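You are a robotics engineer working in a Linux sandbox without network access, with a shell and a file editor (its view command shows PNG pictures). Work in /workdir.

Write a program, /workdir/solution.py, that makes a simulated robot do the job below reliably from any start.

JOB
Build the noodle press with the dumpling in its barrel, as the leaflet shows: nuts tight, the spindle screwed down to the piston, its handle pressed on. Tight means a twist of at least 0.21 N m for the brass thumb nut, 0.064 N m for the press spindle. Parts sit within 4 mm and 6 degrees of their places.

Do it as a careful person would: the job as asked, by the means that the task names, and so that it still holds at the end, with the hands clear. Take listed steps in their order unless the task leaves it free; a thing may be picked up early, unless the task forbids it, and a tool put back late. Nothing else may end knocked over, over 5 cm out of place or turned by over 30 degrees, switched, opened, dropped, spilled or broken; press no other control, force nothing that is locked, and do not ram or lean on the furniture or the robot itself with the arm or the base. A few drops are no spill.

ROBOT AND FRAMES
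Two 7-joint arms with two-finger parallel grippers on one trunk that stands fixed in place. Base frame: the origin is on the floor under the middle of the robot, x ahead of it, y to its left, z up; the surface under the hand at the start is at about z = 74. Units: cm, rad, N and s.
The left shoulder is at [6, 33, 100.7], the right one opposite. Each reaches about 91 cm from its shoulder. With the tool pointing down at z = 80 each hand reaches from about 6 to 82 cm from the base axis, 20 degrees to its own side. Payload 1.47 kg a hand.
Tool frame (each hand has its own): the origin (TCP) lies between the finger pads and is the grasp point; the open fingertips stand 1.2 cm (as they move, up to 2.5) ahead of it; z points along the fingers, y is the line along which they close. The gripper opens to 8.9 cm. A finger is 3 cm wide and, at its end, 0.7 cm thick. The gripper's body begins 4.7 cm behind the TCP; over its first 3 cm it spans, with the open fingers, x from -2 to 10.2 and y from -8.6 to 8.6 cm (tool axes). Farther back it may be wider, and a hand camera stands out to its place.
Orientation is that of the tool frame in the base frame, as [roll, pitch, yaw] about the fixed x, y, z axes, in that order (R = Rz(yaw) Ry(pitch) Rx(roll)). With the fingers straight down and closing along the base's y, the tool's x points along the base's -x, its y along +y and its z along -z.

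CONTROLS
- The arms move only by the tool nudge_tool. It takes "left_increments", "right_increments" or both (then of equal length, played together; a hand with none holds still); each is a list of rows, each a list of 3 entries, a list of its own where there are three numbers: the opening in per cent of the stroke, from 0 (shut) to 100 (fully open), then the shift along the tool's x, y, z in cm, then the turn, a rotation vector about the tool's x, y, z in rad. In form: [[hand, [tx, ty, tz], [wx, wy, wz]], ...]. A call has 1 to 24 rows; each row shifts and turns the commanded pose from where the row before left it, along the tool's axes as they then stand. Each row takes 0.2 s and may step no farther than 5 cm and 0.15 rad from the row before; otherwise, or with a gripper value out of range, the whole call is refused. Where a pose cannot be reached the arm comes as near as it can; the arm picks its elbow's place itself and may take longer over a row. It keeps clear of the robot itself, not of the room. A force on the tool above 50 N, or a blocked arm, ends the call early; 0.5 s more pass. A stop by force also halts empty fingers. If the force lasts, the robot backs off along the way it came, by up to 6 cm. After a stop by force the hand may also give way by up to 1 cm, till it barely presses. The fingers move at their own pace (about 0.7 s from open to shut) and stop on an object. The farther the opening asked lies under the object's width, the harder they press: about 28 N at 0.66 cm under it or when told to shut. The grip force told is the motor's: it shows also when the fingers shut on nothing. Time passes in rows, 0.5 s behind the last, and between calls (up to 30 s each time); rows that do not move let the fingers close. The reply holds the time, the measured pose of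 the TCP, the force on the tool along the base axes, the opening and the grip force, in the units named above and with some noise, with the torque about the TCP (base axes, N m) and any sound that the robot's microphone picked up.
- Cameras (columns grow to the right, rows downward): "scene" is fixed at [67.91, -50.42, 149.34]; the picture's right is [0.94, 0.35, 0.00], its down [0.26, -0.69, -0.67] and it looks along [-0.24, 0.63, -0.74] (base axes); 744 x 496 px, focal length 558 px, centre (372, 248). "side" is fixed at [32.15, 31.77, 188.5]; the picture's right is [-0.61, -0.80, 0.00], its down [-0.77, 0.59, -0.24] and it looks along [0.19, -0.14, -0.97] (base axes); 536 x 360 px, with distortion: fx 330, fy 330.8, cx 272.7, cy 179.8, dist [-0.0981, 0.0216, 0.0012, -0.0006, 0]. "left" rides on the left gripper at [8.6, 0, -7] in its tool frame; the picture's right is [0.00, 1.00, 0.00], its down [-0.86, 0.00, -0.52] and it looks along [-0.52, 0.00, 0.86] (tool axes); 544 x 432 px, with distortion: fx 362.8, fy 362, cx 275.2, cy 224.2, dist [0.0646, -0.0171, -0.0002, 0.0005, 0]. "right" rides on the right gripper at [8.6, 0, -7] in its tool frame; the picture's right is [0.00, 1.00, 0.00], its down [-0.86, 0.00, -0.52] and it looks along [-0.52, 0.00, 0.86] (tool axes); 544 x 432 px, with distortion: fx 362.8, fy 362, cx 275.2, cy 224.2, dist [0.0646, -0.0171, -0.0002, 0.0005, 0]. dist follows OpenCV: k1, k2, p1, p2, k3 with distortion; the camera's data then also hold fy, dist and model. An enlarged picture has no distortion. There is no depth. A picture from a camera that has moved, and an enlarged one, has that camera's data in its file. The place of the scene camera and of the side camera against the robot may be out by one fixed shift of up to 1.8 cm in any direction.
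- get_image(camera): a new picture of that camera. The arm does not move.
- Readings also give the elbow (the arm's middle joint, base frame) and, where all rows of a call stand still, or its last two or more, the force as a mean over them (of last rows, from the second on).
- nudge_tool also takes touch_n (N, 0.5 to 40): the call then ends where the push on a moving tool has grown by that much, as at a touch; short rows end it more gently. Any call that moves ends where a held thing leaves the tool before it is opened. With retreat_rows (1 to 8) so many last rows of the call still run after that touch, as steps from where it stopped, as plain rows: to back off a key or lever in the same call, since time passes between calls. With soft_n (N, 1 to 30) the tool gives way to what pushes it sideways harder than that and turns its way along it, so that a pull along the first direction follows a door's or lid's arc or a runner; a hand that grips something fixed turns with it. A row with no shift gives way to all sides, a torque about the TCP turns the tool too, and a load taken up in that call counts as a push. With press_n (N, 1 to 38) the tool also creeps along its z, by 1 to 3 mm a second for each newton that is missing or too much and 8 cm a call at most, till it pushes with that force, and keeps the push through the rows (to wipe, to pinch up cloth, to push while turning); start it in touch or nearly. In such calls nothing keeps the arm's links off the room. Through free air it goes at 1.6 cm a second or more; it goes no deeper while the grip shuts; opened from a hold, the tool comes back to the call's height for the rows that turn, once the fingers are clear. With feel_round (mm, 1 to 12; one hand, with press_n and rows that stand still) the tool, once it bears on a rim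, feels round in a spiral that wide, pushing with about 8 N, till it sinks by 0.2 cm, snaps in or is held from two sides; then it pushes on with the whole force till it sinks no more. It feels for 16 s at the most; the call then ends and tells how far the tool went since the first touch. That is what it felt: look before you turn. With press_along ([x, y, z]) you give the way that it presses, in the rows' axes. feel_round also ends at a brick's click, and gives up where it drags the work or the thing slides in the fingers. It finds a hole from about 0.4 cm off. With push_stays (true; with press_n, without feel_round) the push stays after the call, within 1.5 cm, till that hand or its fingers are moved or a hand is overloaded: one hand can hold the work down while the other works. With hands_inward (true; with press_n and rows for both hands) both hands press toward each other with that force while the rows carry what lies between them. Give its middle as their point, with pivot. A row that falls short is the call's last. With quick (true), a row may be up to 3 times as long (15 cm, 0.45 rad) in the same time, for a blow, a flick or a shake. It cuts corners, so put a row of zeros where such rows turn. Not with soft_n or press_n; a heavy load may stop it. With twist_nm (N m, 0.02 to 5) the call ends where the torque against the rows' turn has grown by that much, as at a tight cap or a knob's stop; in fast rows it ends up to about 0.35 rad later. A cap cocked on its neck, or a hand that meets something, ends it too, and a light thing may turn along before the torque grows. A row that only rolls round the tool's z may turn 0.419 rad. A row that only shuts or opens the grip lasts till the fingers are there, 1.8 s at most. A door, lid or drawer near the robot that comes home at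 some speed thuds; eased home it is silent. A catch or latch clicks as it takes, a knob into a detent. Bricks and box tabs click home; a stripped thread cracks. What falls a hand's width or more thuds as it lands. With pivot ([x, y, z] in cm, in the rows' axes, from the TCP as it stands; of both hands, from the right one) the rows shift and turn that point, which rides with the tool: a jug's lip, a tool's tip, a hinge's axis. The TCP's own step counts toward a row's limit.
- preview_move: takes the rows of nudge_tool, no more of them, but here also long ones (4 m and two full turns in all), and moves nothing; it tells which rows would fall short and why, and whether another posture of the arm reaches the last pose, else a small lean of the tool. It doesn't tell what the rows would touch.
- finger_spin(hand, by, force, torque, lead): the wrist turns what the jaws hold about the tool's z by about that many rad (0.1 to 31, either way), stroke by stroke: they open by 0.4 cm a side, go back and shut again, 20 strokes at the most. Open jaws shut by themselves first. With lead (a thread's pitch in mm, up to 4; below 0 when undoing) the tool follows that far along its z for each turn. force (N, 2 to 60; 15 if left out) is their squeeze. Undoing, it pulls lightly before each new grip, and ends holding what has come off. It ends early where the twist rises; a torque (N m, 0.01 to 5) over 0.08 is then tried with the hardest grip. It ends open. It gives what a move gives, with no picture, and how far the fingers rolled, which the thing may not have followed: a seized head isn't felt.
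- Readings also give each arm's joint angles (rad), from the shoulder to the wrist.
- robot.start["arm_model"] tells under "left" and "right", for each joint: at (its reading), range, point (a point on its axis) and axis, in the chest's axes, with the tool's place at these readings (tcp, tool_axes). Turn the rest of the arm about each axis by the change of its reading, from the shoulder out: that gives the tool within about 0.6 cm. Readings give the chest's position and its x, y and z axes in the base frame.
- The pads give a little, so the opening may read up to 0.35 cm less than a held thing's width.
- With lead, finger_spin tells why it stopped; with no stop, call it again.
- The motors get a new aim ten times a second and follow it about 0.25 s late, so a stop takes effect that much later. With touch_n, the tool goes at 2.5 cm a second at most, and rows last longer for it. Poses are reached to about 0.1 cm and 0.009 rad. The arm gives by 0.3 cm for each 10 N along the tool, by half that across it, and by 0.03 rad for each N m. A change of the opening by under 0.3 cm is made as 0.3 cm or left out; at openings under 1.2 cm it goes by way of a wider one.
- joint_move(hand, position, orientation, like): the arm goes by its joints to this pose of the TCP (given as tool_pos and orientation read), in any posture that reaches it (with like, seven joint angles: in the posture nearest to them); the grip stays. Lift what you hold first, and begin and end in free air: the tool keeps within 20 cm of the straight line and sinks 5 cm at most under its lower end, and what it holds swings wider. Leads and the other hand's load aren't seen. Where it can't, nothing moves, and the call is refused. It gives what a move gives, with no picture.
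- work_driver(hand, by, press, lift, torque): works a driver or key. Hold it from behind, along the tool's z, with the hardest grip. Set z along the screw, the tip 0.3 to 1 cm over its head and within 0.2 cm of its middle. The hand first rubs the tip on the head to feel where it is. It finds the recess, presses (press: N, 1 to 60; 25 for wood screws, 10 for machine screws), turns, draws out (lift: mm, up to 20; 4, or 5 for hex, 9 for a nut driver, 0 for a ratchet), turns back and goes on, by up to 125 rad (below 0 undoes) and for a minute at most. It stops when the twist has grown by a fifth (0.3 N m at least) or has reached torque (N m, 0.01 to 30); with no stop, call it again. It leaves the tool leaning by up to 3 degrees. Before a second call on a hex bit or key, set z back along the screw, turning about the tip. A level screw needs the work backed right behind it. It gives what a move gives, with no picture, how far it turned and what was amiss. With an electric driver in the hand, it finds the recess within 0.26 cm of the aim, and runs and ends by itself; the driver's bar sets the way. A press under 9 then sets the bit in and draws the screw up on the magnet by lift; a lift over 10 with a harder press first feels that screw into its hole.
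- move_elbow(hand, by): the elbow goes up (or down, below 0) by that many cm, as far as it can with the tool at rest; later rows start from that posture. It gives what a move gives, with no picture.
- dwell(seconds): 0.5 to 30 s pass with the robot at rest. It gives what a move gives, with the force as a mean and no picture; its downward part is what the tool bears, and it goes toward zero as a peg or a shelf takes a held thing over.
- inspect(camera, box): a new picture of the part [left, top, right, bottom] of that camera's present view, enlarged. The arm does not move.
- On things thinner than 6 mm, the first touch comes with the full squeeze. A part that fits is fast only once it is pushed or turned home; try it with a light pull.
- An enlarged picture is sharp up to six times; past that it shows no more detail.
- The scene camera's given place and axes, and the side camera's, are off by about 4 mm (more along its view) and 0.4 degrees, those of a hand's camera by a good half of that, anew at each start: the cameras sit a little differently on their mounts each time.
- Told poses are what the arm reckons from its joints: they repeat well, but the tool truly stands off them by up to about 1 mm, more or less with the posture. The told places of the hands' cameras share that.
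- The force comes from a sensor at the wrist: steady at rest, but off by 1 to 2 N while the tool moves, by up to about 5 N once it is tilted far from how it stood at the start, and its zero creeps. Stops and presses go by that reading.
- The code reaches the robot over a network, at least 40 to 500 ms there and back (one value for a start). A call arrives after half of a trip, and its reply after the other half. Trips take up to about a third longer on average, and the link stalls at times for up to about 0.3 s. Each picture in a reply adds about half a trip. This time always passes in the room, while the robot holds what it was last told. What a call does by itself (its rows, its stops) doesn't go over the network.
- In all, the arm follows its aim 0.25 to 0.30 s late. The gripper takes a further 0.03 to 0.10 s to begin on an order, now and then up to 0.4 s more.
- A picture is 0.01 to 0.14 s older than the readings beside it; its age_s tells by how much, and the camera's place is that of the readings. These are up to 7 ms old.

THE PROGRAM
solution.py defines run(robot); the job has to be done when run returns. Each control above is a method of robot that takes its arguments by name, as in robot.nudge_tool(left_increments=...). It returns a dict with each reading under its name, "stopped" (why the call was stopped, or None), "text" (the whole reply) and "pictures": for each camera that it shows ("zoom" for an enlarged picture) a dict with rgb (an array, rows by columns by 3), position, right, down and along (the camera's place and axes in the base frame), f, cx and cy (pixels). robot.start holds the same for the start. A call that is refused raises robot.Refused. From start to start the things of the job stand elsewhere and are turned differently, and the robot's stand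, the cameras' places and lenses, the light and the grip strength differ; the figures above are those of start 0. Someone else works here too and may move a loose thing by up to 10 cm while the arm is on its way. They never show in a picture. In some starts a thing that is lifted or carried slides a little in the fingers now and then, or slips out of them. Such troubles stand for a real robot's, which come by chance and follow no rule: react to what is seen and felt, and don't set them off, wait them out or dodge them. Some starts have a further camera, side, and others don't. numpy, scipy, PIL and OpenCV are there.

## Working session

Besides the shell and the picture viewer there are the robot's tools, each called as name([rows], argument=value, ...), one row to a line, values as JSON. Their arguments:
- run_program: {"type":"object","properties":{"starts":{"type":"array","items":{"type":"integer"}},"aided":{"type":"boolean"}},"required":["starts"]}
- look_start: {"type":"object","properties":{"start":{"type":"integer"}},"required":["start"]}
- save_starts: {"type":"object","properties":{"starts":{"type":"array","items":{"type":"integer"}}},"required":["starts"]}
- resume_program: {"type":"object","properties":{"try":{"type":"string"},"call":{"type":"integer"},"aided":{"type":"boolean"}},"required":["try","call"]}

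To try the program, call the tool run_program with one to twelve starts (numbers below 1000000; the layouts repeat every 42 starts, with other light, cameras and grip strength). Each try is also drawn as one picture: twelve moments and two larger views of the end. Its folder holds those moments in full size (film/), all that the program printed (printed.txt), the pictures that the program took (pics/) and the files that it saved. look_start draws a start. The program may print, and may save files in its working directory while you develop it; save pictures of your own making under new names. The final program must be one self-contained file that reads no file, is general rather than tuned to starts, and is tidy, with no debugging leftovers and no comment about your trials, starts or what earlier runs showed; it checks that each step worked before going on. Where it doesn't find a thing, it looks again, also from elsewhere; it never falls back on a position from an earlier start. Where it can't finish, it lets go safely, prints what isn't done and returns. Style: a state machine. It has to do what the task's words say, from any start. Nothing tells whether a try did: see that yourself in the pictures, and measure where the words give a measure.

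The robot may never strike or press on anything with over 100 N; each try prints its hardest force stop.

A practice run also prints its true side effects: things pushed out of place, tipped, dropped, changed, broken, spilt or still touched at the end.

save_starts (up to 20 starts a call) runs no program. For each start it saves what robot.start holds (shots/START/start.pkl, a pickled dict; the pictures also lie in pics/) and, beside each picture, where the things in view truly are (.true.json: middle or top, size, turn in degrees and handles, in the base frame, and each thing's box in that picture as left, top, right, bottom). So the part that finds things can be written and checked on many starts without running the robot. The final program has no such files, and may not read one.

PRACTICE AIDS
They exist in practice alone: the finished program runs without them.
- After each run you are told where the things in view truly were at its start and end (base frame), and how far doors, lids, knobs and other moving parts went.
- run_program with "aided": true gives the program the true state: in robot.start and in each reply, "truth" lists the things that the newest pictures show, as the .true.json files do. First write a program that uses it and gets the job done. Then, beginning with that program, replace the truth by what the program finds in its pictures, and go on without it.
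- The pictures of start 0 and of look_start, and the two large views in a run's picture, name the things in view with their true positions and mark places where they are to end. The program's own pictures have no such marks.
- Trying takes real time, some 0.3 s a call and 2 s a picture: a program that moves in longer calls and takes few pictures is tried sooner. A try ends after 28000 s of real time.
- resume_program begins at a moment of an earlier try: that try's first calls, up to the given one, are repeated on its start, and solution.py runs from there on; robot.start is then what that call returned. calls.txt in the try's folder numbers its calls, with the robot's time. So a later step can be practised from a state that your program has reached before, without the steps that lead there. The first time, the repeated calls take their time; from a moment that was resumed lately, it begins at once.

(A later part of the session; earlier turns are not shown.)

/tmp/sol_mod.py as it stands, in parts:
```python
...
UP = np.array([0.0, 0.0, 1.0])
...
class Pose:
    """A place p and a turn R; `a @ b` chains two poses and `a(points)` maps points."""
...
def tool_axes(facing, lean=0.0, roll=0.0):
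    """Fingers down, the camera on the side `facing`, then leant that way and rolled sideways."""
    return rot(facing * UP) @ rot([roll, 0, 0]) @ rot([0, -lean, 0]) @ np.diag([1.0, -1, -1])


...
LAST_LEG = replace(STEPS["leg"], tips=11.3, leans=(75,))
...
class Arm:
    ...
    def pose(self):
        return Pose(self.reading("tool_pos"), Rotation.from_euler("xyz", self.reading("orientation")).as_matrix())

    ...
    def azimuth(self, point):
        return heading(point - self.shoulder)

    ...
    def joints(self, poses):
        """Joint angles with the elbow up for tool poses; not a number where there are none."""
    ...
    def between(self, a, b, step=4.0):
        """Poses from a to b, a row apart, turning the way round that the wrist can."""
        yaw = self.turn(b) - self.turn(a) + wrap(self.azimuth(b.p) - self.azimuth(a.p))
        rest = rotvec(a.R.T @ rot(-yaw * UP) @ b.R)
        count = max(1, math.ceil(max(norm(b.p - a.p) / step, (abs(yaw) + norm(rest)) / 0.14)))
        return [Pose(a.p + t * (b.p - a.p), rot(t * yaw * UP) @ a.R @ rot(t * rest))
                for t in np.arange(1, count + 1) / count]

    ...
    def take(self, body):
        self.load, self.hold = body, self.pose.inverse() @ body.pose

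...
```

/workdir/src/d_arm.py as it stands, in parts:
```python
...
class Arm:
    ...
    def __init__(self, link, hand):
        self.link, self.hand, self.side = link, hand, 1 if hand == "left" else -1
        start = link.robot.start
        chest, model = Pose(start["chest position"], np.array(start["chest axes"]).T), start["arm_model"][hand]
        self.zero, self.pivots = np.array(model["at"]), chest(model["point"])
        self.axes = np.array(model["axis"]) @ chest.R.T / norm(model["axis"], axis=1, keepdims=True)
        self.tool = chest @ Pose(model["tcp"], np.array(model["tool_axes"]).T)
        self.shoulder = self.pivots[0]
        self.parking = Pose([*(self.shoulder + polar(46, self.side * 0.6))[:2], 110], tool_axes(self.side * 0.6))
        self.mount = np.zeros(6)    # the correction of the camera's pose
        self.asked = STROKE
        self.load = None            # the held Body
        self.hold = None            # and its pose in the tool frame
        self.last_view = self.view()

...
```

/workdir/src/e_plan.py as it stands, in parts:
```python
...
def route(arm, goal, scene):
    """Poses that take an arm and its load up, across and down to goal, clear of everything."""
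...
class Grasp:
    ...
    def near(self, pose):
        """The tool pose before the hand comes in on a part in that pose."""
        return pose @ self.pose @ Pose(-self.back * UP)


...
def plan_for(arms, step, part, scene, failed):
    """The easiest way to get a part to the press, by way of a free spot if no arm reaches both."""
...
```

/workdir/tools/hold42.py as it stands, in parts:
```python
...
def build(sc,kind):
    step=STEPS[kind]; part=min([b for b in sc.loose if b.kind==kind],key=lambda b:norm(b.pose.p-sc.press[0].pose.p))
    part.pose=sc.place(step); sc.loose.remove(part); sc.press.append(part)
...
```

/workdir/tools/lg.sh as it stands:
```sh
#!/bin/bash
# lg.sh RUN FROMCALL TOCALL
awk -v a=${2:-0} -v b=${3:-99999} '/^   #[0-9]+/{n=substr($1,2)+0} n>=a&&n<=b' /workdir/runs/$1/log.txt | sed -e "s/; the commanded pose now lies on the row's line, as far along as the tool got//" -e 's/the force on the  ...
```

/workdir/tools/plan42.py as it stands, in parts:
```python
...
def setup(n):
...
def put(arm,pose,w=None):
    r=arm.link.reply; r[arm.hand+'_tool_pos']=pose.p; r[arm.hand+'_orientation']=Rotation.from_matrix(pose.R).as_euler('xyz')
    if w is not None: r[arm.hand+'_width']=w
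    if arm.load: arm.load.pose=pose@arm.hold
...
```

```bash
cd /workdir; bash tools/lg.sh 073_start3 86 127 | cut -c1-210 | grep -v TRUE | awk 'NR<26 || NR>36'
```

```text
 track foot+ d[-0. 0.05 -0.] r[0. 0. -0.04] -> [61.06 24.84 74.] yaw -0.3 like 0.64
 track leg d[-0. -0.06 -0.02] r[0.1 0.1 0.] -> [57.49 31.03 75.48] yaw 119.8 like 0.59
 track leg d[0.02 0. -0.09] r[0.08 -0.02 -0.] -> [68.28 24.81 75.41] yaw -0.3 like 0.54
CHOOSE leg call 86 t 216 
REACH leg call 86 t 216 right lean 75 facing 57->237 
 #87 [219.2] R nudge 1 p[43.95 -58.92 110.02] f[-0.4 -0.4 -0.1] t[0.06 -0.05 0.] w5.47 g0.1 q[-0.48 1.73 0.03] 
 #88 [222.7] L nudge 12 p[44.01 59.03 110.06] f[-0.1 -0.5 -0.1] t[0.07 -0.02 0.] w5.51 g0.1 q[-0.6 1.72 0.03] 
 #89 [228.4] R nudge 24 p[65.59 -18.22 93.74] f[0. -0.4 0.2] t[-0.04 0.05 0.02] w5.47 g0.1 q[-1.67 2.19 -1.9] 
 track leg d[-0.08 0.12 0.] r[0. 0. 0.] -> [72.01 -8.55 74.5] yaw -0.7 like 0.42
 #91 [230.6] R nudge 3 p[65.55 -18.38 90.8] f[0.1 -0.3 0.1] t[-0.03 0.05 0.01] w5.47 g0.0 q[-1.71 2.18 -1.95] 
 track leg d[0.02 0.01 0.] r[0. 0. 0.] -> [72.03 -8.54 74.5] yaw -0.7 like 0.43
GRASP leg call 92 t 231 
 #93 [236.8] R nudge 24 {touch_n: 7} p[71.59 -9.46 87.87] f[0. -0.5 0.1] t[-0.02 0.04 0.02] w5.47 g0.2 q[-1.76 1.9 -1.93] 
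 #94 [238.6] R nudge 1 p[71.54 -9.39 87.89] f[0. -0.4 0.] t[-0.01 0.05 0.04] w0.76 g27.8 q[-1.76 1.9 -1.93] 
 #95 [240.4] R nudge 5 p[71.52 -9.38 91.35] f[0.2 -0.7 -1.6] t[-0.02 0.05 0.05] w0.76 g28.5 q[-1.74 1.92 -1.87] 
GAUGE leg call 95 t 240 
 #96 [244.3] R nudge 14 p[55.28 19.23 94.1] f[-0.5 -0.3 -1.4] t[0. -0.03 -0.07] w0.76 g28.1 q[-1.94 1.19 -1.68] 
 #97 [250.0] R nudge 24 {touch_n: 5} p[55.24 19.27 91.46] f[-0.3 -0.1 -1.4] t[0. -0.02 -0.04] w0.76 g28.2 q[-1.92 1.18 -1.69] 
 #98 [255.7] R nudge 24 {touch_n: 5} p[55.31 19.28 88.76] f[-0.4 0. 0.1] t[-0.01 -0.01 -0.04] w0.76 g27.9 q[-1.9 1.17 -1.7] 
TROUBLE its lower end meets nothing
RECOVER leg call 98 t 256 
ALIGN leg call 98 t 256 
 #99 [258.4] R nudge 8 p[57.73 4.67 96.07] f[-0.1 -0.1 -1.7] t[0.02 0. -0.02] w0.76 g27.6 q[-1.82 1.39 -1.66] 
 track foot+ d[-0.03 0.36 -0.] r[0. 0. 0.15] -> [61.03 25.2 74.] yaw -0.1 like 0.61
 #101 [264.9] R nudge 24 {touch_n: 7} p[57.75 13.85 96.21] f[0. -0.3 -1.6] t[0.03 0. -0.01] w0.76 g28.1 q[-1.84 1.19 -1.61] 
 #113 [302.0] R nudge 22 {press_n: 2.5} p[57.48 18.02 90.47] f[-1.2 -0.9 0.2] t[-0.07 0.1 -0.07] w0.76 g28.1 q[-1.77 1.72 -1.13] 
 #114 [304.0] R nudge 4 {touch_n: 7} p[57.44 18.26 91.01] f[-0.6 -0.3 -1.7] t[0.03 0. -0.1] w0.76 g27.8 q[-1.69 1.61 -1.23] 
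 #115 [306.7] R nudge 15 {touch_n: 5} p[57.49 18.16 90.6] f[-0.5 -0.1 0.2] t[0.09 -0.02 -0.1] w0.76 g27.8 q[-1.69 1.61 -1.23] stopped in row 10 : TOUCH
 #116 [312.0] R nudge 22 {press_n: 2.5} p[57.3 18.16 90.58] f[-0.9 -0.6 1.9] t[0.06 0.03 -0.09] w0.76 g27.8 q[-1.77 1.73 -1.13] 
TROUBLE it does not go in
RECOVER leg call 116 t 312 
 #117 [313.9] R nudge 5 p[57.3 18.23 93.99] f[-0.5 -0.4 -2.1] t[0.07 0. -0.07] w0.76 g28.7 q[-1.75 1.74 -1.07] 
GAUGE leg call 117 t 314 
 #118 [316.8] R nudge 6 p[55.25 19.52 94.05] f[-0.5 -0.1 -2.1] t[0.08 0.01 -0.06] w0.76 g27.7 q[-1.56 1.18 -1.4] 
 #119 [323.3] R nudge 24 {touch_n: 5} p[55.23 19.69 91.29] f[-0.5 -0.1 -2.] t[0.09 0.01 -0.06] w0.76 g27.9 q[-1.58 1.16 -1.44] 
 #120 [329.0] R nudge 24 {touch_n: 5} p[55.22 19.64 88.78] f[-0.7 -1.1 2.5] t[0.04 0.06 -0.07] w0.76 g28.1 q[-1.59 1.15 -1.47] 
TROUBLE its lower end meets nothing
RECOVER leg call 120 t 329 
ALIGN leg call 120 t 329 
 #121 [331.5] R nudge 8 p[57.83 5.02 95.87] f[-0.2 -0.5 -2.3] t[0.13 0.02 -0.06] w0.76 g27.7 q[-1.52 1.36 -1.42] 
 track foot+ d[-0.01 0.03 -0.] r[0. 0. 0.06] -> [61.02 25.23 74.] yaw -0.0 like 0.63
 #123 [338.1] R nudge 24 {touch_n: 7} p[57.72 14.32 96.22] f[-0.6 -0.5 -1.7] t[0.06 -0.02 -0.1] w0.76 g27.4 q[-1.53 1.15 -1.4] 
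 #124 [340.9] R nudge 23 {touch_n: 7} p[57.77 17.96 96.39] f[-0.6 -0.5 -2.1] t[0.11 0. -0.11] w0.76 g28.3 q[-1.53 1.01 -1.41] right hand out of reach, approached as far as the arm can: row 10 (row 10: joint 1 a
TROUBLE the right hand fell short: None
RECOVER leg call 124 t 341 
GAUGE leg call 124 t 341 
 #125 [342.6] R nudge 4 p[55.25 19.63 93.99] f[-0.7 -0.1 -1.9] t[0.06 -0.02 -0.1] w0.76 g28.1 q[-1.57 1.17 -1.42] 
 #126 [348.4] R nudge 24 {touch_n: 5} p[55.25 19.69 91.24] f[-0.7 -0.4 -1.9] t[0.07 -0.01 -0.1] w0.76 g28.3 q[-1.59 1.16 -1.45] 
 #127 [354.0] R nudge 24 {touch_n: 5} p[55.24 19.68 88.8] f[-0.5 -1.1 2.4] t[0.05 0.06 -0.05] w0.76 g27.8 q[-1.6 1.15 -1.49] 
TROUBLE its lower end meets nothing
```

```bash
cd /workdir; bash tools/lg.sh 073_start25 104 140 | cut -c1-210 | grep -v TRUE; echo; bash tools/lg.sh 073_start38 150 170 | cut -c1-210 | grep -v TRUE
```

```text
 #104 [228.5] R nudge 2 p[60.42 4.34 94.13] f[0.8 -1.6 -3.] t[0.21 0.1 0.04] w0.76 g27.4 q[0.48 1.4 -2.1] 
ALIGN leg call 104 t 228 
 #105 [230.4] R nudge 6 p[61.06 -10.91 96.32] f[1.1 -1.5 -2.6] t[0.16 0.09 0.06] w0.76 g27.5 q[0.43 1.44 -2.14] 
 track foot+ d[-0.03 0.12 -0.] r[0. 0. 0.07] -> [66.24 10.02 74.] yaw 0.1 like 0.67
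 #107 [236.3] R nudge 24 {touch_n: 7} p[62.32 -1.86 96.51] f[1.1 -1.5 -2.8] t[0.2 0.1 0.08] w0.76 g28.1 q[0.47 1.34 -2.06] 
 #108 [241.7] R nudge 24 {touch_n: 7} p[62.94 2.77 92.04] f[1. -1.5 -2.6] t[0.17 0.1 0.07] w0.76 g27.8 q[0.48 1.26 -2.07] 
 #109 [242.5] R nudge 1 {touch_n: 7} p[62.95 2.79 91.64] f[1. -1.5 -2.7] t[0.18 0.11 0.06] w0.76 g28.2 q[0.48 1.26 -2.08] 
SEAT leg call 110 t 242 
 #111 [243.9] R nudge 3 {touch_n: 7} p[62.86 2.85 91.22] f[0.8 -1.9 -2.6] t[0.18 0.09 0.02] w0.76 g28.0 q[0.45 1.26 -2.09] 
 #112 [247.5] R nudge 15 {touch_n: 5} p[62.96 2.82 89.83] f[1. -1.6 -3.] t[0.21 0.1 0.07] w0.76 g27.9 q[0.45 1.25 -2.11] 
 #113 [250.3] R nudge 15 {touch_n: 4} p[62.96 2.84 89.08] f[1. -1.8 -0.6] t[0.16 0.1 0.09] w0.76 g28.2 q[0.45 1.25 -2.12] stopped in row 11 : TOUCH
 #114 [252.1] R nudge 6 p[63. 2.83 89.07] f[0.1 -2.1 2.2] t[0.15 0.16 0.05] w0.76 g27.9 q[0.45 1.17 -2.1] 
 gap 0.00
HOLD leg call 114 t 252 
CHOOSE plate call 114 t 252 
REACH plate call 114 t 252 left lean 0 facing 210->90 
 #115 [253.1] L nudge 1 p[43.97 59.07 109.88] f[-0.1 0.1 0.5] t[-0.01 -0.02 0.] w3.47 g0.1 q[-0.24 1.73 0.01] 
 #116 [255.7] L nudge 10 p[56.72 56.04 83.09] f[-0.1 -0.2 0.3] t[0.04 -0.03 0.] w3.47 g0.1 q[-0.1 1.85 -0.96] 
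 track plate d[0.08 -0.02 -0.] r[0. 0. 0.09] -> [55. 52.65 74.4] yaw 122.1 like 0.93
 #118 [257.1] L nudge 3 p[56.87 56.19 80.23] f[0.2 0.1 0.2] t[-0.01 0.02 0.] w3.47 g0.0 q[-0.09 1.86 -0.96] 
 track plate d[0.01 0.03 -0.] r[0. 0. -0.06] -> [55.01 52.67 74.4] yaw 122.0 like 0.93
GRASP plate call 119 t 257 
 #120 [259.5] L nudge 8 {touch_n: 7} p[56.81 56.14 77.06] f[0.1 0.2 0.2] t[-0.03 0.01 0.] w3.47 g0.1 q[-0.09 1.87 -0.96] 
 #121 [260.5] L nudge 1 p[56.87 56.19 77.07] f[1. -0.3 1.1] t[-0.21 0.15 0.03] w2.49 g28.1 q[-0.09 1.87 -0.96] 
 #122 [262.1] L nudge 5 p[56.95 56.16 80.62] f[-0.1 0.1 -4.1] t[0.14 -0.11 0.] w2.49 g28.3 q[-0.09 1.86 -0.95] 
ALIGN plate call 122 t 262 
 #123 [267.5] L nudge 19 p[68.36 10.18 101.78] f[0. 0. -4.] t[0. 0.17 -0.01] w2.49 g28.0 q[-0.15 0.68 1.88] 
 #124 [268.3] L nudge 1 p[68.32 9.99 101.6] f[0. 0.2 -4.] t[-0.01 0.17 0.] w2.49 g28.0 q[-0.16 0.68 1.88] 
 track plate d[-0.02 0.08 -0.02] r[-0.33 -0.01 -0.19] -> [72.21 10.09 98.91] yaw -120.1 like 0.80
 track foot+ d[-0.12 0.1 -0.] r[0. 0. -0.01] -> [66.12 10.12 74.] yaw 0.1 like 0.54
 fit leg+ d[0. 0. -0.] r[0. 0. -0.01] -> [73.32 10.13 75.5] top [73.32 10.13 95.4] yaw 0.1 like 0.52
 #126 [274.0] L nudge 22 {touch_n: 7} p[62.22 10.01 99.07] f[0. 0.2 -3.9] t[-0.02 0.16 0.] w2.49 g28.1 q[-0.17 1.32 1.91] 
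 track plate d[0.03 -0.03 -0.02] r[0.14 0. -0.22] -> [66.14 10.1 96.36] yaw -120.3 like 0.85
SEAT plate call 127 t 274 
 #128 [275.6] L nudge 3 {touch_n: 7} p[62.22 10.07 98.5] f[0.2 0.3 -4.6] t[-0.03 0.19 0.01] w2.49 g27.8 q[-0.17 1.34 1.92] 
 #129 [279.0] L nudge 14 {touch_n: 5} p[62.2 10.02 97.14] f[0. 0.1 -3.9] t[-0.03 0.15 0.] w2.49 g27.8 q[-0.17 1.38 1.92] 
 #130 [281.8] L nudge 11 {touch_n: 10} p[62.2 9.99 94.96] f[-0.2 0.3 -4.] t[-0.05 0.14 0.] w2.49 g28.2 q[-0.17 1.42 1.92] 
 #131 [285.1] R nudge 6 p[66.65 -7.2 91.72] f[0.6 -1.6 -1.2] t[0.2 0.11 0.01] w5.57 g0.0 q[0.42 0.97 -2.03] 
 #132 [290.5] R nudge 24 p[47.92 -49.71 106.83] f[0.2 -0.5 0.1] t[0.06 0.04 0.01] w5.57 g0.0 q[0.35 2.1 -0.38] 
 #133 [292.3] R nudge 6 p[43.89 -58.97 110.11] f[0.1 0.1 0.2] t[-0.01 0.02 -0.01] w5.57 g0.1 q[0.3 1.73 -0.01] 
 #134 [296.3] L nudge 17 {touch_n: 10} p[62.13 10.06 86.57] f[0.5 0. -4.] t[-0.04 0.14 -0.01] w2.49 g28.0 q[-0.16 1.56 1.91] 
 #135 [299.7] L nudge 16 {touch_n: 8} p[62.17 10.01 85.89] f[0.2 0. -2.] t[-0.06 -0.06 0.] w2.49 g27.9 q[-0.16 1.57 1.91] stopped in row 14 : TOUCH
 gap -0.00
RELEASE plate call 135 t 300 
 #136 [301.8] L nudge 6 p[62.17 10.06 89.03] f[0. 0.1 0.1] t[-0.01 -0.01 -0.01] w3.47 g0.2 q[-0.16 1.54 1.91] 
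CHECK plate call 136 t 302 
 #138 [305.4] L nudge 10 p[64.47 7.2 106.86] f[-0.1 -0.6 -1.] t[0.16 -0.05 0.] w3.47 g0.1 q[-0.22 0.93 1.58] 
 track foot+ d[0.01 0.01 -0.] r[0. 0. -0.34] -> [66.12 10.13 74.] yaw -0.3 like 0.73
 fit plate d[-0.04 0.01 0.01] r[-0.15 -0.16 -0.] -> [66.09 10.15 83.21] top [66.08 10.15 84.01] yaw -0.3 like 0.83
FINISH cup call 139 t 305 
 #140 [310.3] L nudge 16 p[44.11 59.16 110.04] f[0.1 0.4 0.3] t[-0.04 0. 0.] w3.47 g0.0 q[-0.78 1.72 0.04] 

 track plate d[0.03 0.03 -0.] r[0. 0. 0.03] -> [48.66 67.17 74.4] yaw 120.3 like 0.94
GRASP plate call 150 t 334 
 #151 [336.9] L nudge 8 {touch_n: 7} p[50.58 70.58 76.93] f[0.1 0.1 0.] t[-0.02 0.01 0.] w3.44 g0.0 q[0.2 1.75 -1.1] 
 #152 [339.0] L nudge 1 p[50.62 70.64 77.07] f[0.1 0.7 2.4] t[-0.36 0.09 -0.1] w2.48 g27.9 q[0.2 1.75 -1.1] 
 #153 [341.5] L nudge 5 p[50.59 70.68 80.44] f[0. -0.2 -4.3] t[0.19 -0.09 0.] w2.48 g28.1 q[0.2 1.74 -1.11] 
ALIGN plate call 153 t 342 
 #154 [345.2] L nudge 15 p[66. 33.73 104.73] f[0. -0.1 -4.3] t[0.17 -0.1 -0.01] w2.48 g27.9 q[0.4 1.2 -0.43] 
 track plate d[0.06 0.03 0.01] r[-0.03 0.13 0.23] -> [64.13 30.34 102.08] yaw 120.4 like 0.84
 track foot+ d[0.01 0. -0.] r[0. 0. -0.12] -> [61.15 25.1 74.] yaw -0.2 like 0.58
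 fit leg+ d[-0. -0. -0.] r[0. 0. -0.] -> [68.35 25.07 75.5] top [68.35 25.07 95.4] yaw -0.2 like 0.61
 #156 [351.6] L nudge 24 {touch_n: 7} p[62.94 28.44 98.97] f[0. -0.2 -4.4] t[0.17 -0.09 -0.01] w2.48 g27.5 q[0.42 1.55 -0.36] 
 track plate d[0. -0.01 0.01] r[-0.03 0.15 0.05] -> [61.03 25.06 96.34] yaw 119.6 like 0.87
SEAT plate call 157 t 352 
 #158 [353.3] L nudge 3 {touch_n: 7} p[63.1 28.51 98.58] f[0.1 0.2 -4.6] t[0.12 -0.08 0.01] w2.48 g27.7 q[0.42 1.55 -0.34] 
 #159 [357.2] L nudge 16 {touch_n: 5} p[63.07 28.55 97.15] f[0. 0.1 -4.3] t[0.19 -0.07 -0.02] w2.48 g27.8 q[0.45 1.58 -0.33] 
 #160 [360.3] L nudge 12 {touch_n: 10} p[63.08 28.55 94.71] f[0.1 0.3 -4.2] t[0.13 -0.06 -0.04] w2.48 g28.0 q[0.45 1.63 -0.33] 
 #161 [363.5] R nudge 6 p[62.62 8.4 91.56] f[1.1 0.4 -1.2] t[0.11 0.16 0.19] w5.48 g0.1 q[-0.35 0.85 -2.04] 
 #162 [369.0] R nudge 24 p[47.71 -45.08 106.22] f[0.6 0.2 -0.4] t[-0.03 0.08 -0.02] w5.48 g0.1 q[-0.26 2.21 -0.19] 
 #163 [371.1] R nudge 7 p[43.83 -58.97 110.01] f[-0.2 -0.1 -0.3] t[0.01 -0.02 0.] w5.48 g0.0 q[-0.41 1.73 0.02] 
 #164 [375.2] L nudge 17 {touch_n: 10} p[63.08 28.61 86.52] f[-0.2 -0.9 -4.4] t[0.19 -0.12 0.01] w2.48 g27.0 q[0.41 1.75 -0.29] 
 #165 [378.5] L nudge 16 {touch_n: 8} p[63.17 28.55 85.86] f[-0.4 -0.6 -0.2] t[0.21 0.21 0.02] w2.48 g27.6 q[0.41 1.75 -0.29] stopped in row 13 : TOUCH
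 gap 0.01
RELEASE plate call 165 t 378 
 #166 [380.6] L nudge 6 p[63.1 28.54 88.99] f[-0.2 0. -0.1] t[0. -0.03 -0.01] w3.44 g0.1 q[0.41 1.72 -0.3] 
CHECK plate call 166 t 381 
 #168 [383.0] L nudge 7 p[62.73 23.36 107.15] f[-0.5 -0.1 -0.1] t[0.02 -0.08 0.01] w3.44 g0.0 q[0.53 1.59 -0.72] 
 track foot+ d[0.08 0.07 -0.] r[0. 0. -0.18] -> [61.23 25.17 74.] yaw -0.4 like 0.79
 fit plate d[0. 0.02 -0.03] r[0.38 0.44 0.] -> [61.23 25.19 83.17] top [61.24 25.18 83.97] yaw -0.4 like 0.89
FINISH cup call 169 t 383 
 #170 [388.1] L nudge 15 p[43.96 59.06 109.85] f[-0.1 0.2 -0.1] t[-0.01 -0.03 -0.01] w3.44 g0.0 q[0.12 1.73 -0.01] 
```

View /workdir/runs/073_start3/film.png

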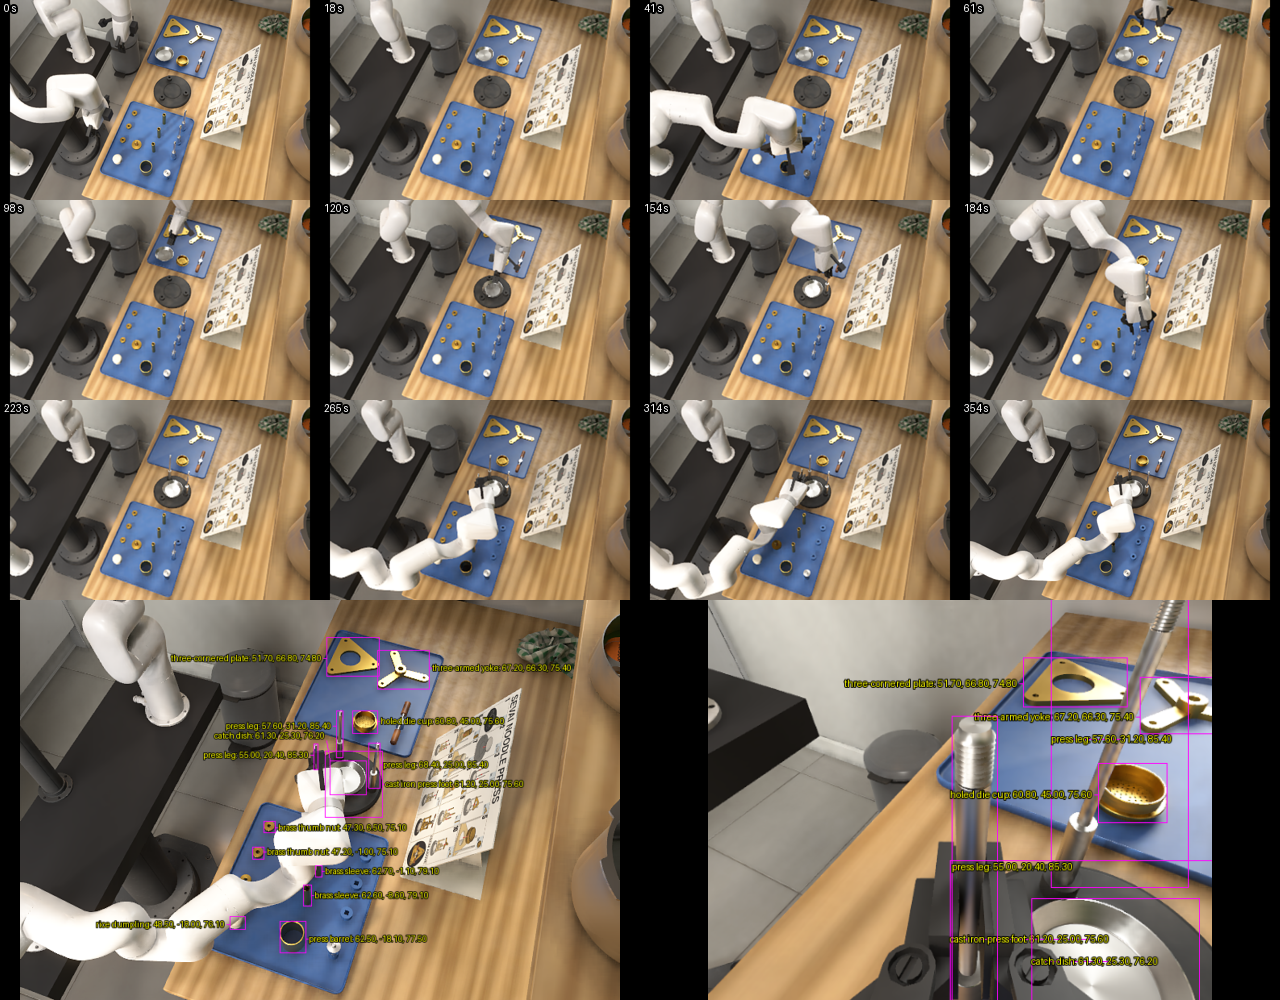

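```bash
cd /workdir; grep -n "out of reach" runs/073_start3/log.txt runs/07[23]*/log.txt | cut -c1-420 | sed -e 's/  */ /g' | head; for d in runs/07[0123]_*; do echo -n "$d: "; awk '/lean 75/{f=1} f&&/ R nudge/{match($0,/q\[[^]]*\]/); print substr($0,RSTART,RLENGTH)} /HOLD|RELEASE/{if(f)exit}' $d/log.txt | sed -e 's/q\[ */ /' | awk '{printf "%s ",$1}' | cut -c1-150; echo; done
```

```text
runs/073_start3/log.txt:201: #102 [270.1] R nudge 24 {'touch_n': 7} p[57.9 18.07 92.43] f[-0.3 0.2 -1.6] t[ 0.01 -0.01 -0.03] w0.76 g27.9 q[-1.55 1.02 -1.45] right hand out of reach, approached as far as the arm can: row 22 (row 22: joint 1 at its end (1 is at the shoulder); short by 0.4 cm and 0.0 rad)
runs/073_start3/log.txt:233: #124 [340.9] R nudge 23 {'touch_n': 7} p[57.77 17.96 96.39] f[-0.6 -0.5 -2.1] t[ 0.11 0. -0.11] w0.76 g28.3 q[-1.53 1.01 -1.41] right hand out of reach, approached as far as the arm can: row 10 (row 10: joint 1 at its end (1 is at the shoulder); short by 0.4 cm and 0.0 rad)
runs/072_start10/log.txt:195: #99 [216.3] R nudge 11 p[57.04 13.94 99.11] f[-0.9 0.4 -1.6] t[-0.01 -0.05 -0.09] w0.76 g27.3 q[-1.64 0.9 -1.5 ] right hand out of reach, approached as far as the arm can: row 10 (row 10: joint 1 at its end (1 is at the shoulder); short by 0.7 cm and 0.035 rad)
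runs/072_start10/log.txt:196: #100 [217.9] R nudge 1 p[56.84 14.16 99.12] f[-0.6 0. -1.8] t[ 0.03 -0.03 -0.09] w0.76 g27.9 q[-1.64 0.92 -1.5 ] right hand out of reach, approached as far as the arm can: row 1 (row 1: joint 1 at its end (1 is at the shoulder); short by 0.8 cm and 0.017 rad)
runs/072_start10/log.txt:197: #101 [218.8] R nudge 1 p[56.8 14.14 99.06] f[-0.6 0.3 -1.8] t[ 0.02 -0.02 -0.06] w0.76 g27.8 q[-1.6 0.92 -1.49] right hand out of reach, approached as far as the arm can: row 1 (row 1: joint 1 at its end (1 is at the shoulder); short by 0.5 cm and 0.017 rad)
runs/073_start3/log.txt:201: #102 [270.1] R nudge 24 {'touch_n': 7} p[57.9 18.07 92.43] f[-0.3 0.2 -1.6] t[ 0.01 -0.01 -0.03] w0.76 g27.9 q[-1.55 1.02 -1.45] right hand out of reach, approached as far as the arm can: row 22 (row 22: joint 1 at its end (1 is at the shoulder); short by 0.4 cm and 0.0 rad)
runs/073_start3/log.txt:233: #124 [340.9] R nudge 23 {'touch_n': 7} p[57.77 17.96 96.39] f[-0.6 -0.5 -2.1] t[ 0.11 0. -0.11] w0.76 g28.3 q[-1.53 1.01 -1.41] right hand out of reach, approached as far as the arm can: row 10 (row 10: joint 1 at its end (1 is at the shoulder); short by 0.4 cm and 0.0 rad)
runs/070_start145: 
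runs/071_start1: 
runs/071_start10: 
runs/071_start17: 
runs/071_start18: 
runs/071_start2: 
runs/071_start20: 
runs/071_start23: 
runs/071_start26: 
runs/071_start27: 
runs/071_start3: 
runs/071_start5: 
runs/071_start7: 
runs/072_start0: -0.36 -0.99 -0.93 -0.8 -0.8 -0.85 -0.69 -0.66 -0.62 -0.62 -0.61 -0.62 -0.61 

runs/072_start1: 0.89 1.1 1.1 1.06 1.07 1.07 1.11 0.97 1.03 1. 0.99 0.98 1.02 1.01 1. 

runs/072_start10: -0.46 -1.66 -1.66 -1.72 -1.78 -1.78 -1.72 -1.64 -1.64 -1.6 -1.6 -1.66 -1.66 -1.67 -1.68 -1.67 

runs/072_start7: -0.34 -1.69 -1.75 -1.79 -1.79 -1.73 -1.98 -1.94 -1.98 -1.98 -1.98 -1.93 -1.95 -1.95 -1.9 -1.93 -1.93 -1.89 -1.9 -1.9 -1.86 -1.88 -1.88 -1.85 -1.86 -1.

runs/073_start1: 0.89 1.11 1.12 1.07 1.07 1.08 1.12 1.06 1.03 1.01 1.03 1.05 1.01 1.02 1.49 1.48 1.68 1.14 1.13 1.23 1.47 1.47 1.71 1.14 1.13 1.23 1.47 1.46 1.7 1.14 1

runs/073_start25: 0.39 0.32 0.32 0.32 0.36 0.36 0.36 0.47 0.46 0.46 0.48 0.43 0.47 0.48 0.48 0.45 0.45 0.45 0.45 

runs/073_start3: -0.48 -1.67 -1.71 -1.76 -1.76 -1.74 -1.94 -1.92 -1.9 -1.82 -1.84 -1.55 -1.55 -1.7 -1.71 -1.78 -1.69 -1.69 -1.77 -1.69 -1.7 -1.77 -1.69 -1.69 -1.77 -1.

runs/073_start34: 0.52 0.6 0.59 0.59 0.59 0.6 0.65 0.64 0.63 0.62 0.65 0.65 0.64 0.64 0.77 0.77 0.85 0.79 0.78 0.86 0.79 0.78 0.86 0.8 0.8 0.87 0.89 0.74 0.73 0.72 0.7 

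runs/073_start38: -0.21 -0.7 -0.67 -0.57 -0.57 -0.59 -0.42 -0.42 -0.4 -0.38 -0.38 -0.46 -0.4 -0.38 -0.37 -0.37 -0.36 -0.36 -0.35 

runs/073_start7: -0.38 -1.66 -1.73 -1.77 -1.77 -1.72 -1.9 -1.92 -1.96 -1.92 -1.9 -1.95 -1.65 -1.66 -1.64 -1.83 -1.83 -1.77 -1.66 -1.67 -1.65 -1.81 -1.82 -1.77 -1.67 -1
```

```bash
cd /workdir; cat > /tmp/q8.py <<'E'
from hold42 import *
np.set_printoptions(precision=2,suppress=True,linewidth=200)
for n in map(int,sys.argv[1:]):
    link,arms,sc=setup(n); L,R=arms
    if n==3: print(np.array(link.robot.start['arm_model']['right']['range']).T)
    for a in arms: put(a,a.parking)
    for k in ('dish','leg','leg'): build(sc,k)
    leg=[b for b in sc.loose if b.kind=='leg'][0]
    place=sc.place(LAST_LEG); pl=plan_for([R],LAST_LEG,leg,sc,[]); put(R,R.parking,5.5)
    goal=pl.take.near(leg.pose)+3*UP
    way=route(R,goal,sc); poses=[R.parking]+[p for a,b in zip([R.parking]+way,way) for p in R.between(a,b)]
    q=R.joints(poses); print(n,'goal',goal.p,'facing',pl.take.facing*57.3)
    print('  q2',q[::2,1]); print('  q5',q[::2,4]); print('  q6',q[::2,5])
    print('  near',q[-1],'put',R.joints([place@pl.put.pose])[0])
E
PYTHONPATH=tools:$PYTHONPATH timeout 550 python3 /tmp/q8.py 3 7 10 0 38 1 25
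```

```text
[[-3.05 -2.02 -3.05 -0.05 -3.05 -1.66 -3.05]
 [ 3.05  2.06  3.05  3.16  3.05  3.11  3.05]]
3 goal [ 65.58 -18.37  93.76] facing 57.0041986993868
  q2 [-0.06 -0.12 -0.22 -0.3  -0.35 -0.37 -0.36 -0.3  -0.21 -0.09  0.05  0.21  0.34]
  q5 [0.   0.   0.02 0.05 0.12 0.24 0.44 0.79 1.22 1.55 1.73 1.8  1.84]
  q6 [1.48 1.39 1.21 1.04 0.87 0.7  0.55 0.42 0.41 0.53 0.7  0.9  1.01]
  near [-0.03  0.34  0.    2.09  1.84  1.01 -2.43] put [ 0.45  1.14  0.    0.92  1.33  1.46 -2.05]
7 goal [ 57.46 -24.16  93.76] facing 66.00486165192156
  q2 [-0.06 -0.12 -0.24 -0.33 -0.39 -0.42 -0.41 -0.37 -0.29 -0.18 -0.03  0.14  0.23]
  q5 [-0.    0.    0.03  0.08  0.19  0.37  0.65  0.98  1.27  1.44  1.52  1.54  1.54]
  q6 [1.47 1.37 1.18 0.99 0.82 0.66 0.56 0.55 0.64 0.8  0.98 1.17 1.26]
  near [-0.25  0.23  0.    2.24  1.54  1.26 -2.45] put [ 0.45  0.83  0.    1.44  1.26  1.53 -2.3 ]
10 goal [ 58.02 -19.39  93.76] facing 69.0050826360998
  q2 [-0.06 -0.12 -0.24 -0.33 -0.4  -0.43 -0.43 -0.39 -0.32 -0.22 -0.09  0.07  0.25]
  q5 [0.   0.   0.02 0.07 0.16 0.31 0.55 0.88 1.2  1.42 1.54 1.58 1.58]
  q6 [1.47 1.38 1.19 1.01 0.84 0.68 0.56 0.51 0.56 0.69 0.86 1.05 1.23]
  near [-0.14  0.25  0.    2.22  1.58  1.23 -2.44] put [ 0.54  0.88  0.    1.36  1.31  1.48 -2.25]
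0 goal [ 65.85 -18.28  93.76] facing 57.0041986993868
  q2 [-0.06 -0.12 -0.22 -0.3  -0.35 -0.37 -0.36 -0.29 -0.19 -0.06  0.08  0.26  0.35]
  q5 [-0.    0.    0.02  0.05  0.12  0.25  0.45  0.81  1.26  1.58  1.75  1.81  1.82]
  q6 [1.47 1.39 1.21 1.04 0.87 0.7  0.55 0.42 0.42 0.54 0.72 0.92 1.02]
  near [-0.03  0.35  0.    2.07  1.82  1.02 -2.42] put [ 0.45  1.14  0.    0.92  1.33  1.46 -2.06]
38 goal [ 65.18 -18.17  93.76] facing 54.00397771520854
  q2 [-0.06 -0.12 -0.23 -0.31 -0.35 -0.37 -0.34 -0.27 -0.18 -0.07  0.07  0.23  0.33]
  q5 [-0.    0.    0.02  0.06  0.13  0.28  0.54  0.94  1.35  1.61  1.74  1.78  1.85]
  q6 [1.47 1.38 1.18 0.99 0.8  0.61 0.45 0.37 0.43 0.58 0.77 0.98 1.  ]
  near [-0.02  0.33  0.    2.1   1.85  1.   -2.44] put [ 0.46  1.07  0.    1.04  1.37  1.4  -2.09]
1 goal [ 61.9  -33.89  93.76] facing 63.004640667743296
  q2 [-0.06 -0.11 -0.2  -0.27 -0.3  -0.31 -0.28 -0.22 -0.13 -0.01  0.14  0.31  0.4 ]
  q5 [-0.    0.    0.03  0.09  0.21  0.41  0.69  1.    1.23  1.36  1.42  1.43  1.43]
  q6 [1.47 1.38 1.18 0.99 0.81 0.67 0.59 0.61 0.73 0.89 1.07 1.26 1.35]
  near [-0.42  0.4   0.    2.    1.43  1.35 -2.38] put [ 0.25  0.84  0.    1.43  1.16  1.64 -2.33]
25 goal [ 69.39 -32.17  93.76] facing 48.00353574685204
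  q2 [-0.06 -0.11 -0.18 -0.23 -0.25 -0.22 -0.16 -0.07  0.04  0.18  0.34  0.43]
  q5 [0.   0.   0.02 0.08 0.19 0.41 0.79 1.23 1.53 1.67 1.72 1.73]
  q6 [1.47 1.37 1.15 0.93 0.71 0.52 0.41 0.43 0.57 0.76 0.96 1.07]
  near [-0.27  0.43  0.    1.96  1.73  1.07 -2.37] put [ 0.21  0.96  0.    1.24  1.3   1.5  -2.2 ]
```

```bash
cd /workdir; cat > /tmp/q9.py <<'E'
from hold42 import *
np.set_printoptions(precision=2,suppress=True,linewidth=200)
for n in map(int,sys.argv[1:]):
    link,arms,sc=setup(n); L,R=arms
    for a in arms: put(a,a.parking)
    for k in ('dish','leg','leg'): build(sc,k)
    leg=[b for b in sc.loose if b.kind=='leg'][0]
    place=sc.place(LAST_LEG); pl=plan_for([R],LAST_LEG,leg,sc,[])
    goal=pl.take.near(leg.pose)+3*UP
    print(n,'leg',leg.pose.p[:2])
    for name,mid in (('down',Pose(leg.top+6*UP,tool_axes(R.azimuth(leg.top)))),('down2',Pose(leg.top+6*UP,tool_axes(pl.take.facing))),('near',Pose([*goal.p[:2],100],tool_axes(R.azimuth(leg.top))))):
      put(R,R.parking,5.5); poses=[]
      try:
        for g in (mid,goal):
            a0=R.pose; way=route(R,g,sc); poses.append([p for a,b in zip([a0]+way,way) for p in R.between(a,b)]); put(R,g)
      except Trouble as e: print('  ',name,e); continue
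      q=R.joints(poses[1]); print('  ',name,'q2',q[::2,1],'min q6',q[:,5].min().round(2))
E
PYTHONPATH=tools:$PYTHONPATH timeout 550 python3 /tmp/q9.py 3 7 10 1 25 2 4 5 6 8
```

```text
3 leg [72.1 -8.7]
   down the right hand finds no free way
   down2 the right hand finds no free way
   near q2 [0.5  0.33 0.23 0.18 0.18 0.2  0.25 0.34] min q6 0.4
7 leg [ 62.2 -13.5]
   down q2 [ 0.42  0.25  0.12  0.04  0.   -0.    0.03  0.11  0.23] min q6 0.45
   down2 q2 [0.42 0.23 0.13 0.09 0.13 0.23] min q6 0.81
   near q2 [ 0.15  0.04 -0.04 -0.08 -0.09 -0.06 -0.    0.1   0.23] min q6 0.52
10 leg [62.2 -8.5]
   down q2 [0.5  0.31 0.18 0.1  0.06 0.05 0.07 0.14 0.25] min q6 0.44
   down2 q2 [0.5  0.29 0.17 0.13 0.16 0.25] min q6 0.79
   near q2 [ 0.21  0.09  0.01 -0.03 -0.04 -0.02  0.03  0.12  0.25] min q6 0.5
1 leg [ 67.2 -23.5]
   down q2 [0.53 0.35 0.23 0.15 0.11 0.11 0.14 0.21 0.33 0.4 ] min q6 0.52
   down2 q2 [0.53 0.35 0.26 0.24 0.29 0.4 ] min q6 0.94
   near q2 [0.29 0.17 0.09 0.05 0.04 0.06 0.12 0.21 0.33 0.4 ] min q6 0.58
25 leg [ 77.2 -23.5]
   down the right hand finds no free way
   down2 the right hand finds no free way
   near q2 [0.59 0.42 0.31 0.25 0.24 0.26 0.3  0.38 0.43] min q6 0.46
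2 leg [ 72.2 -18.5]
   down the right hand finds no free way
   down2 the right hand finds no free way
   near q2 [0.42 0.28 0.19 0.14 0.13 0.15 0.2  0.29 0.35] min q6 0.46
4 leg [62.2 -8.5]
   down q2 [0.5  0.3  0.16 0.07 0.03 0.02 0.04 0.11 0.17] min q6 0.38
   down2 q2 [0.5  0.27 0.14 0.08 0.09 0.17] min q6 0.69
   near q2 [ 0.18  0.06 -0.03 -0.07 -0.08 -0.05  0.    0.1   0.17] min q6 0.43
5 leg [67.  -7.7]
   down q2 [0.76 0.46 0.29 0.18 0.13 0.12 0.13 0.2 ] min q6 0.37
   down2 q2 [0.76 0.42 0.26 0.19 0.18 0.24] min q6 0.62
   near q2 [0.33 0.19 0.09 0.05 0.05 0.08 0.13 0.24] min q6 0.4
6 leg [ 67.2 -23.5]
   down q2 [0.53 0.35 0.23 0.16 0.13 0.13 0.17 0.25 0.37 0.45] min q6 0.54
   down2 q2 [0.53 0.36 0.28 0.28 0.33 0.45] min q6 0.99
   near q2 [0.31 0.19 0.11 0.07 0.06 0.09 0.15 0.24 0.37 0.45] min q6 0.61
8 leg [ 67.2 -18.5]
   down q2 [0.57 0.37 0.24 0.16 0.12 0.12 0.15 0.23 0.35] min q6 0.48
   down2 q2 [0.57 0.36 0.25 0.22 0.25 0.35] min q6 0.87
   near q2 [0.29 0.17 0.09 0.04 0.04 0.06 0.12 0.22 0.35] min q6 0.54
```

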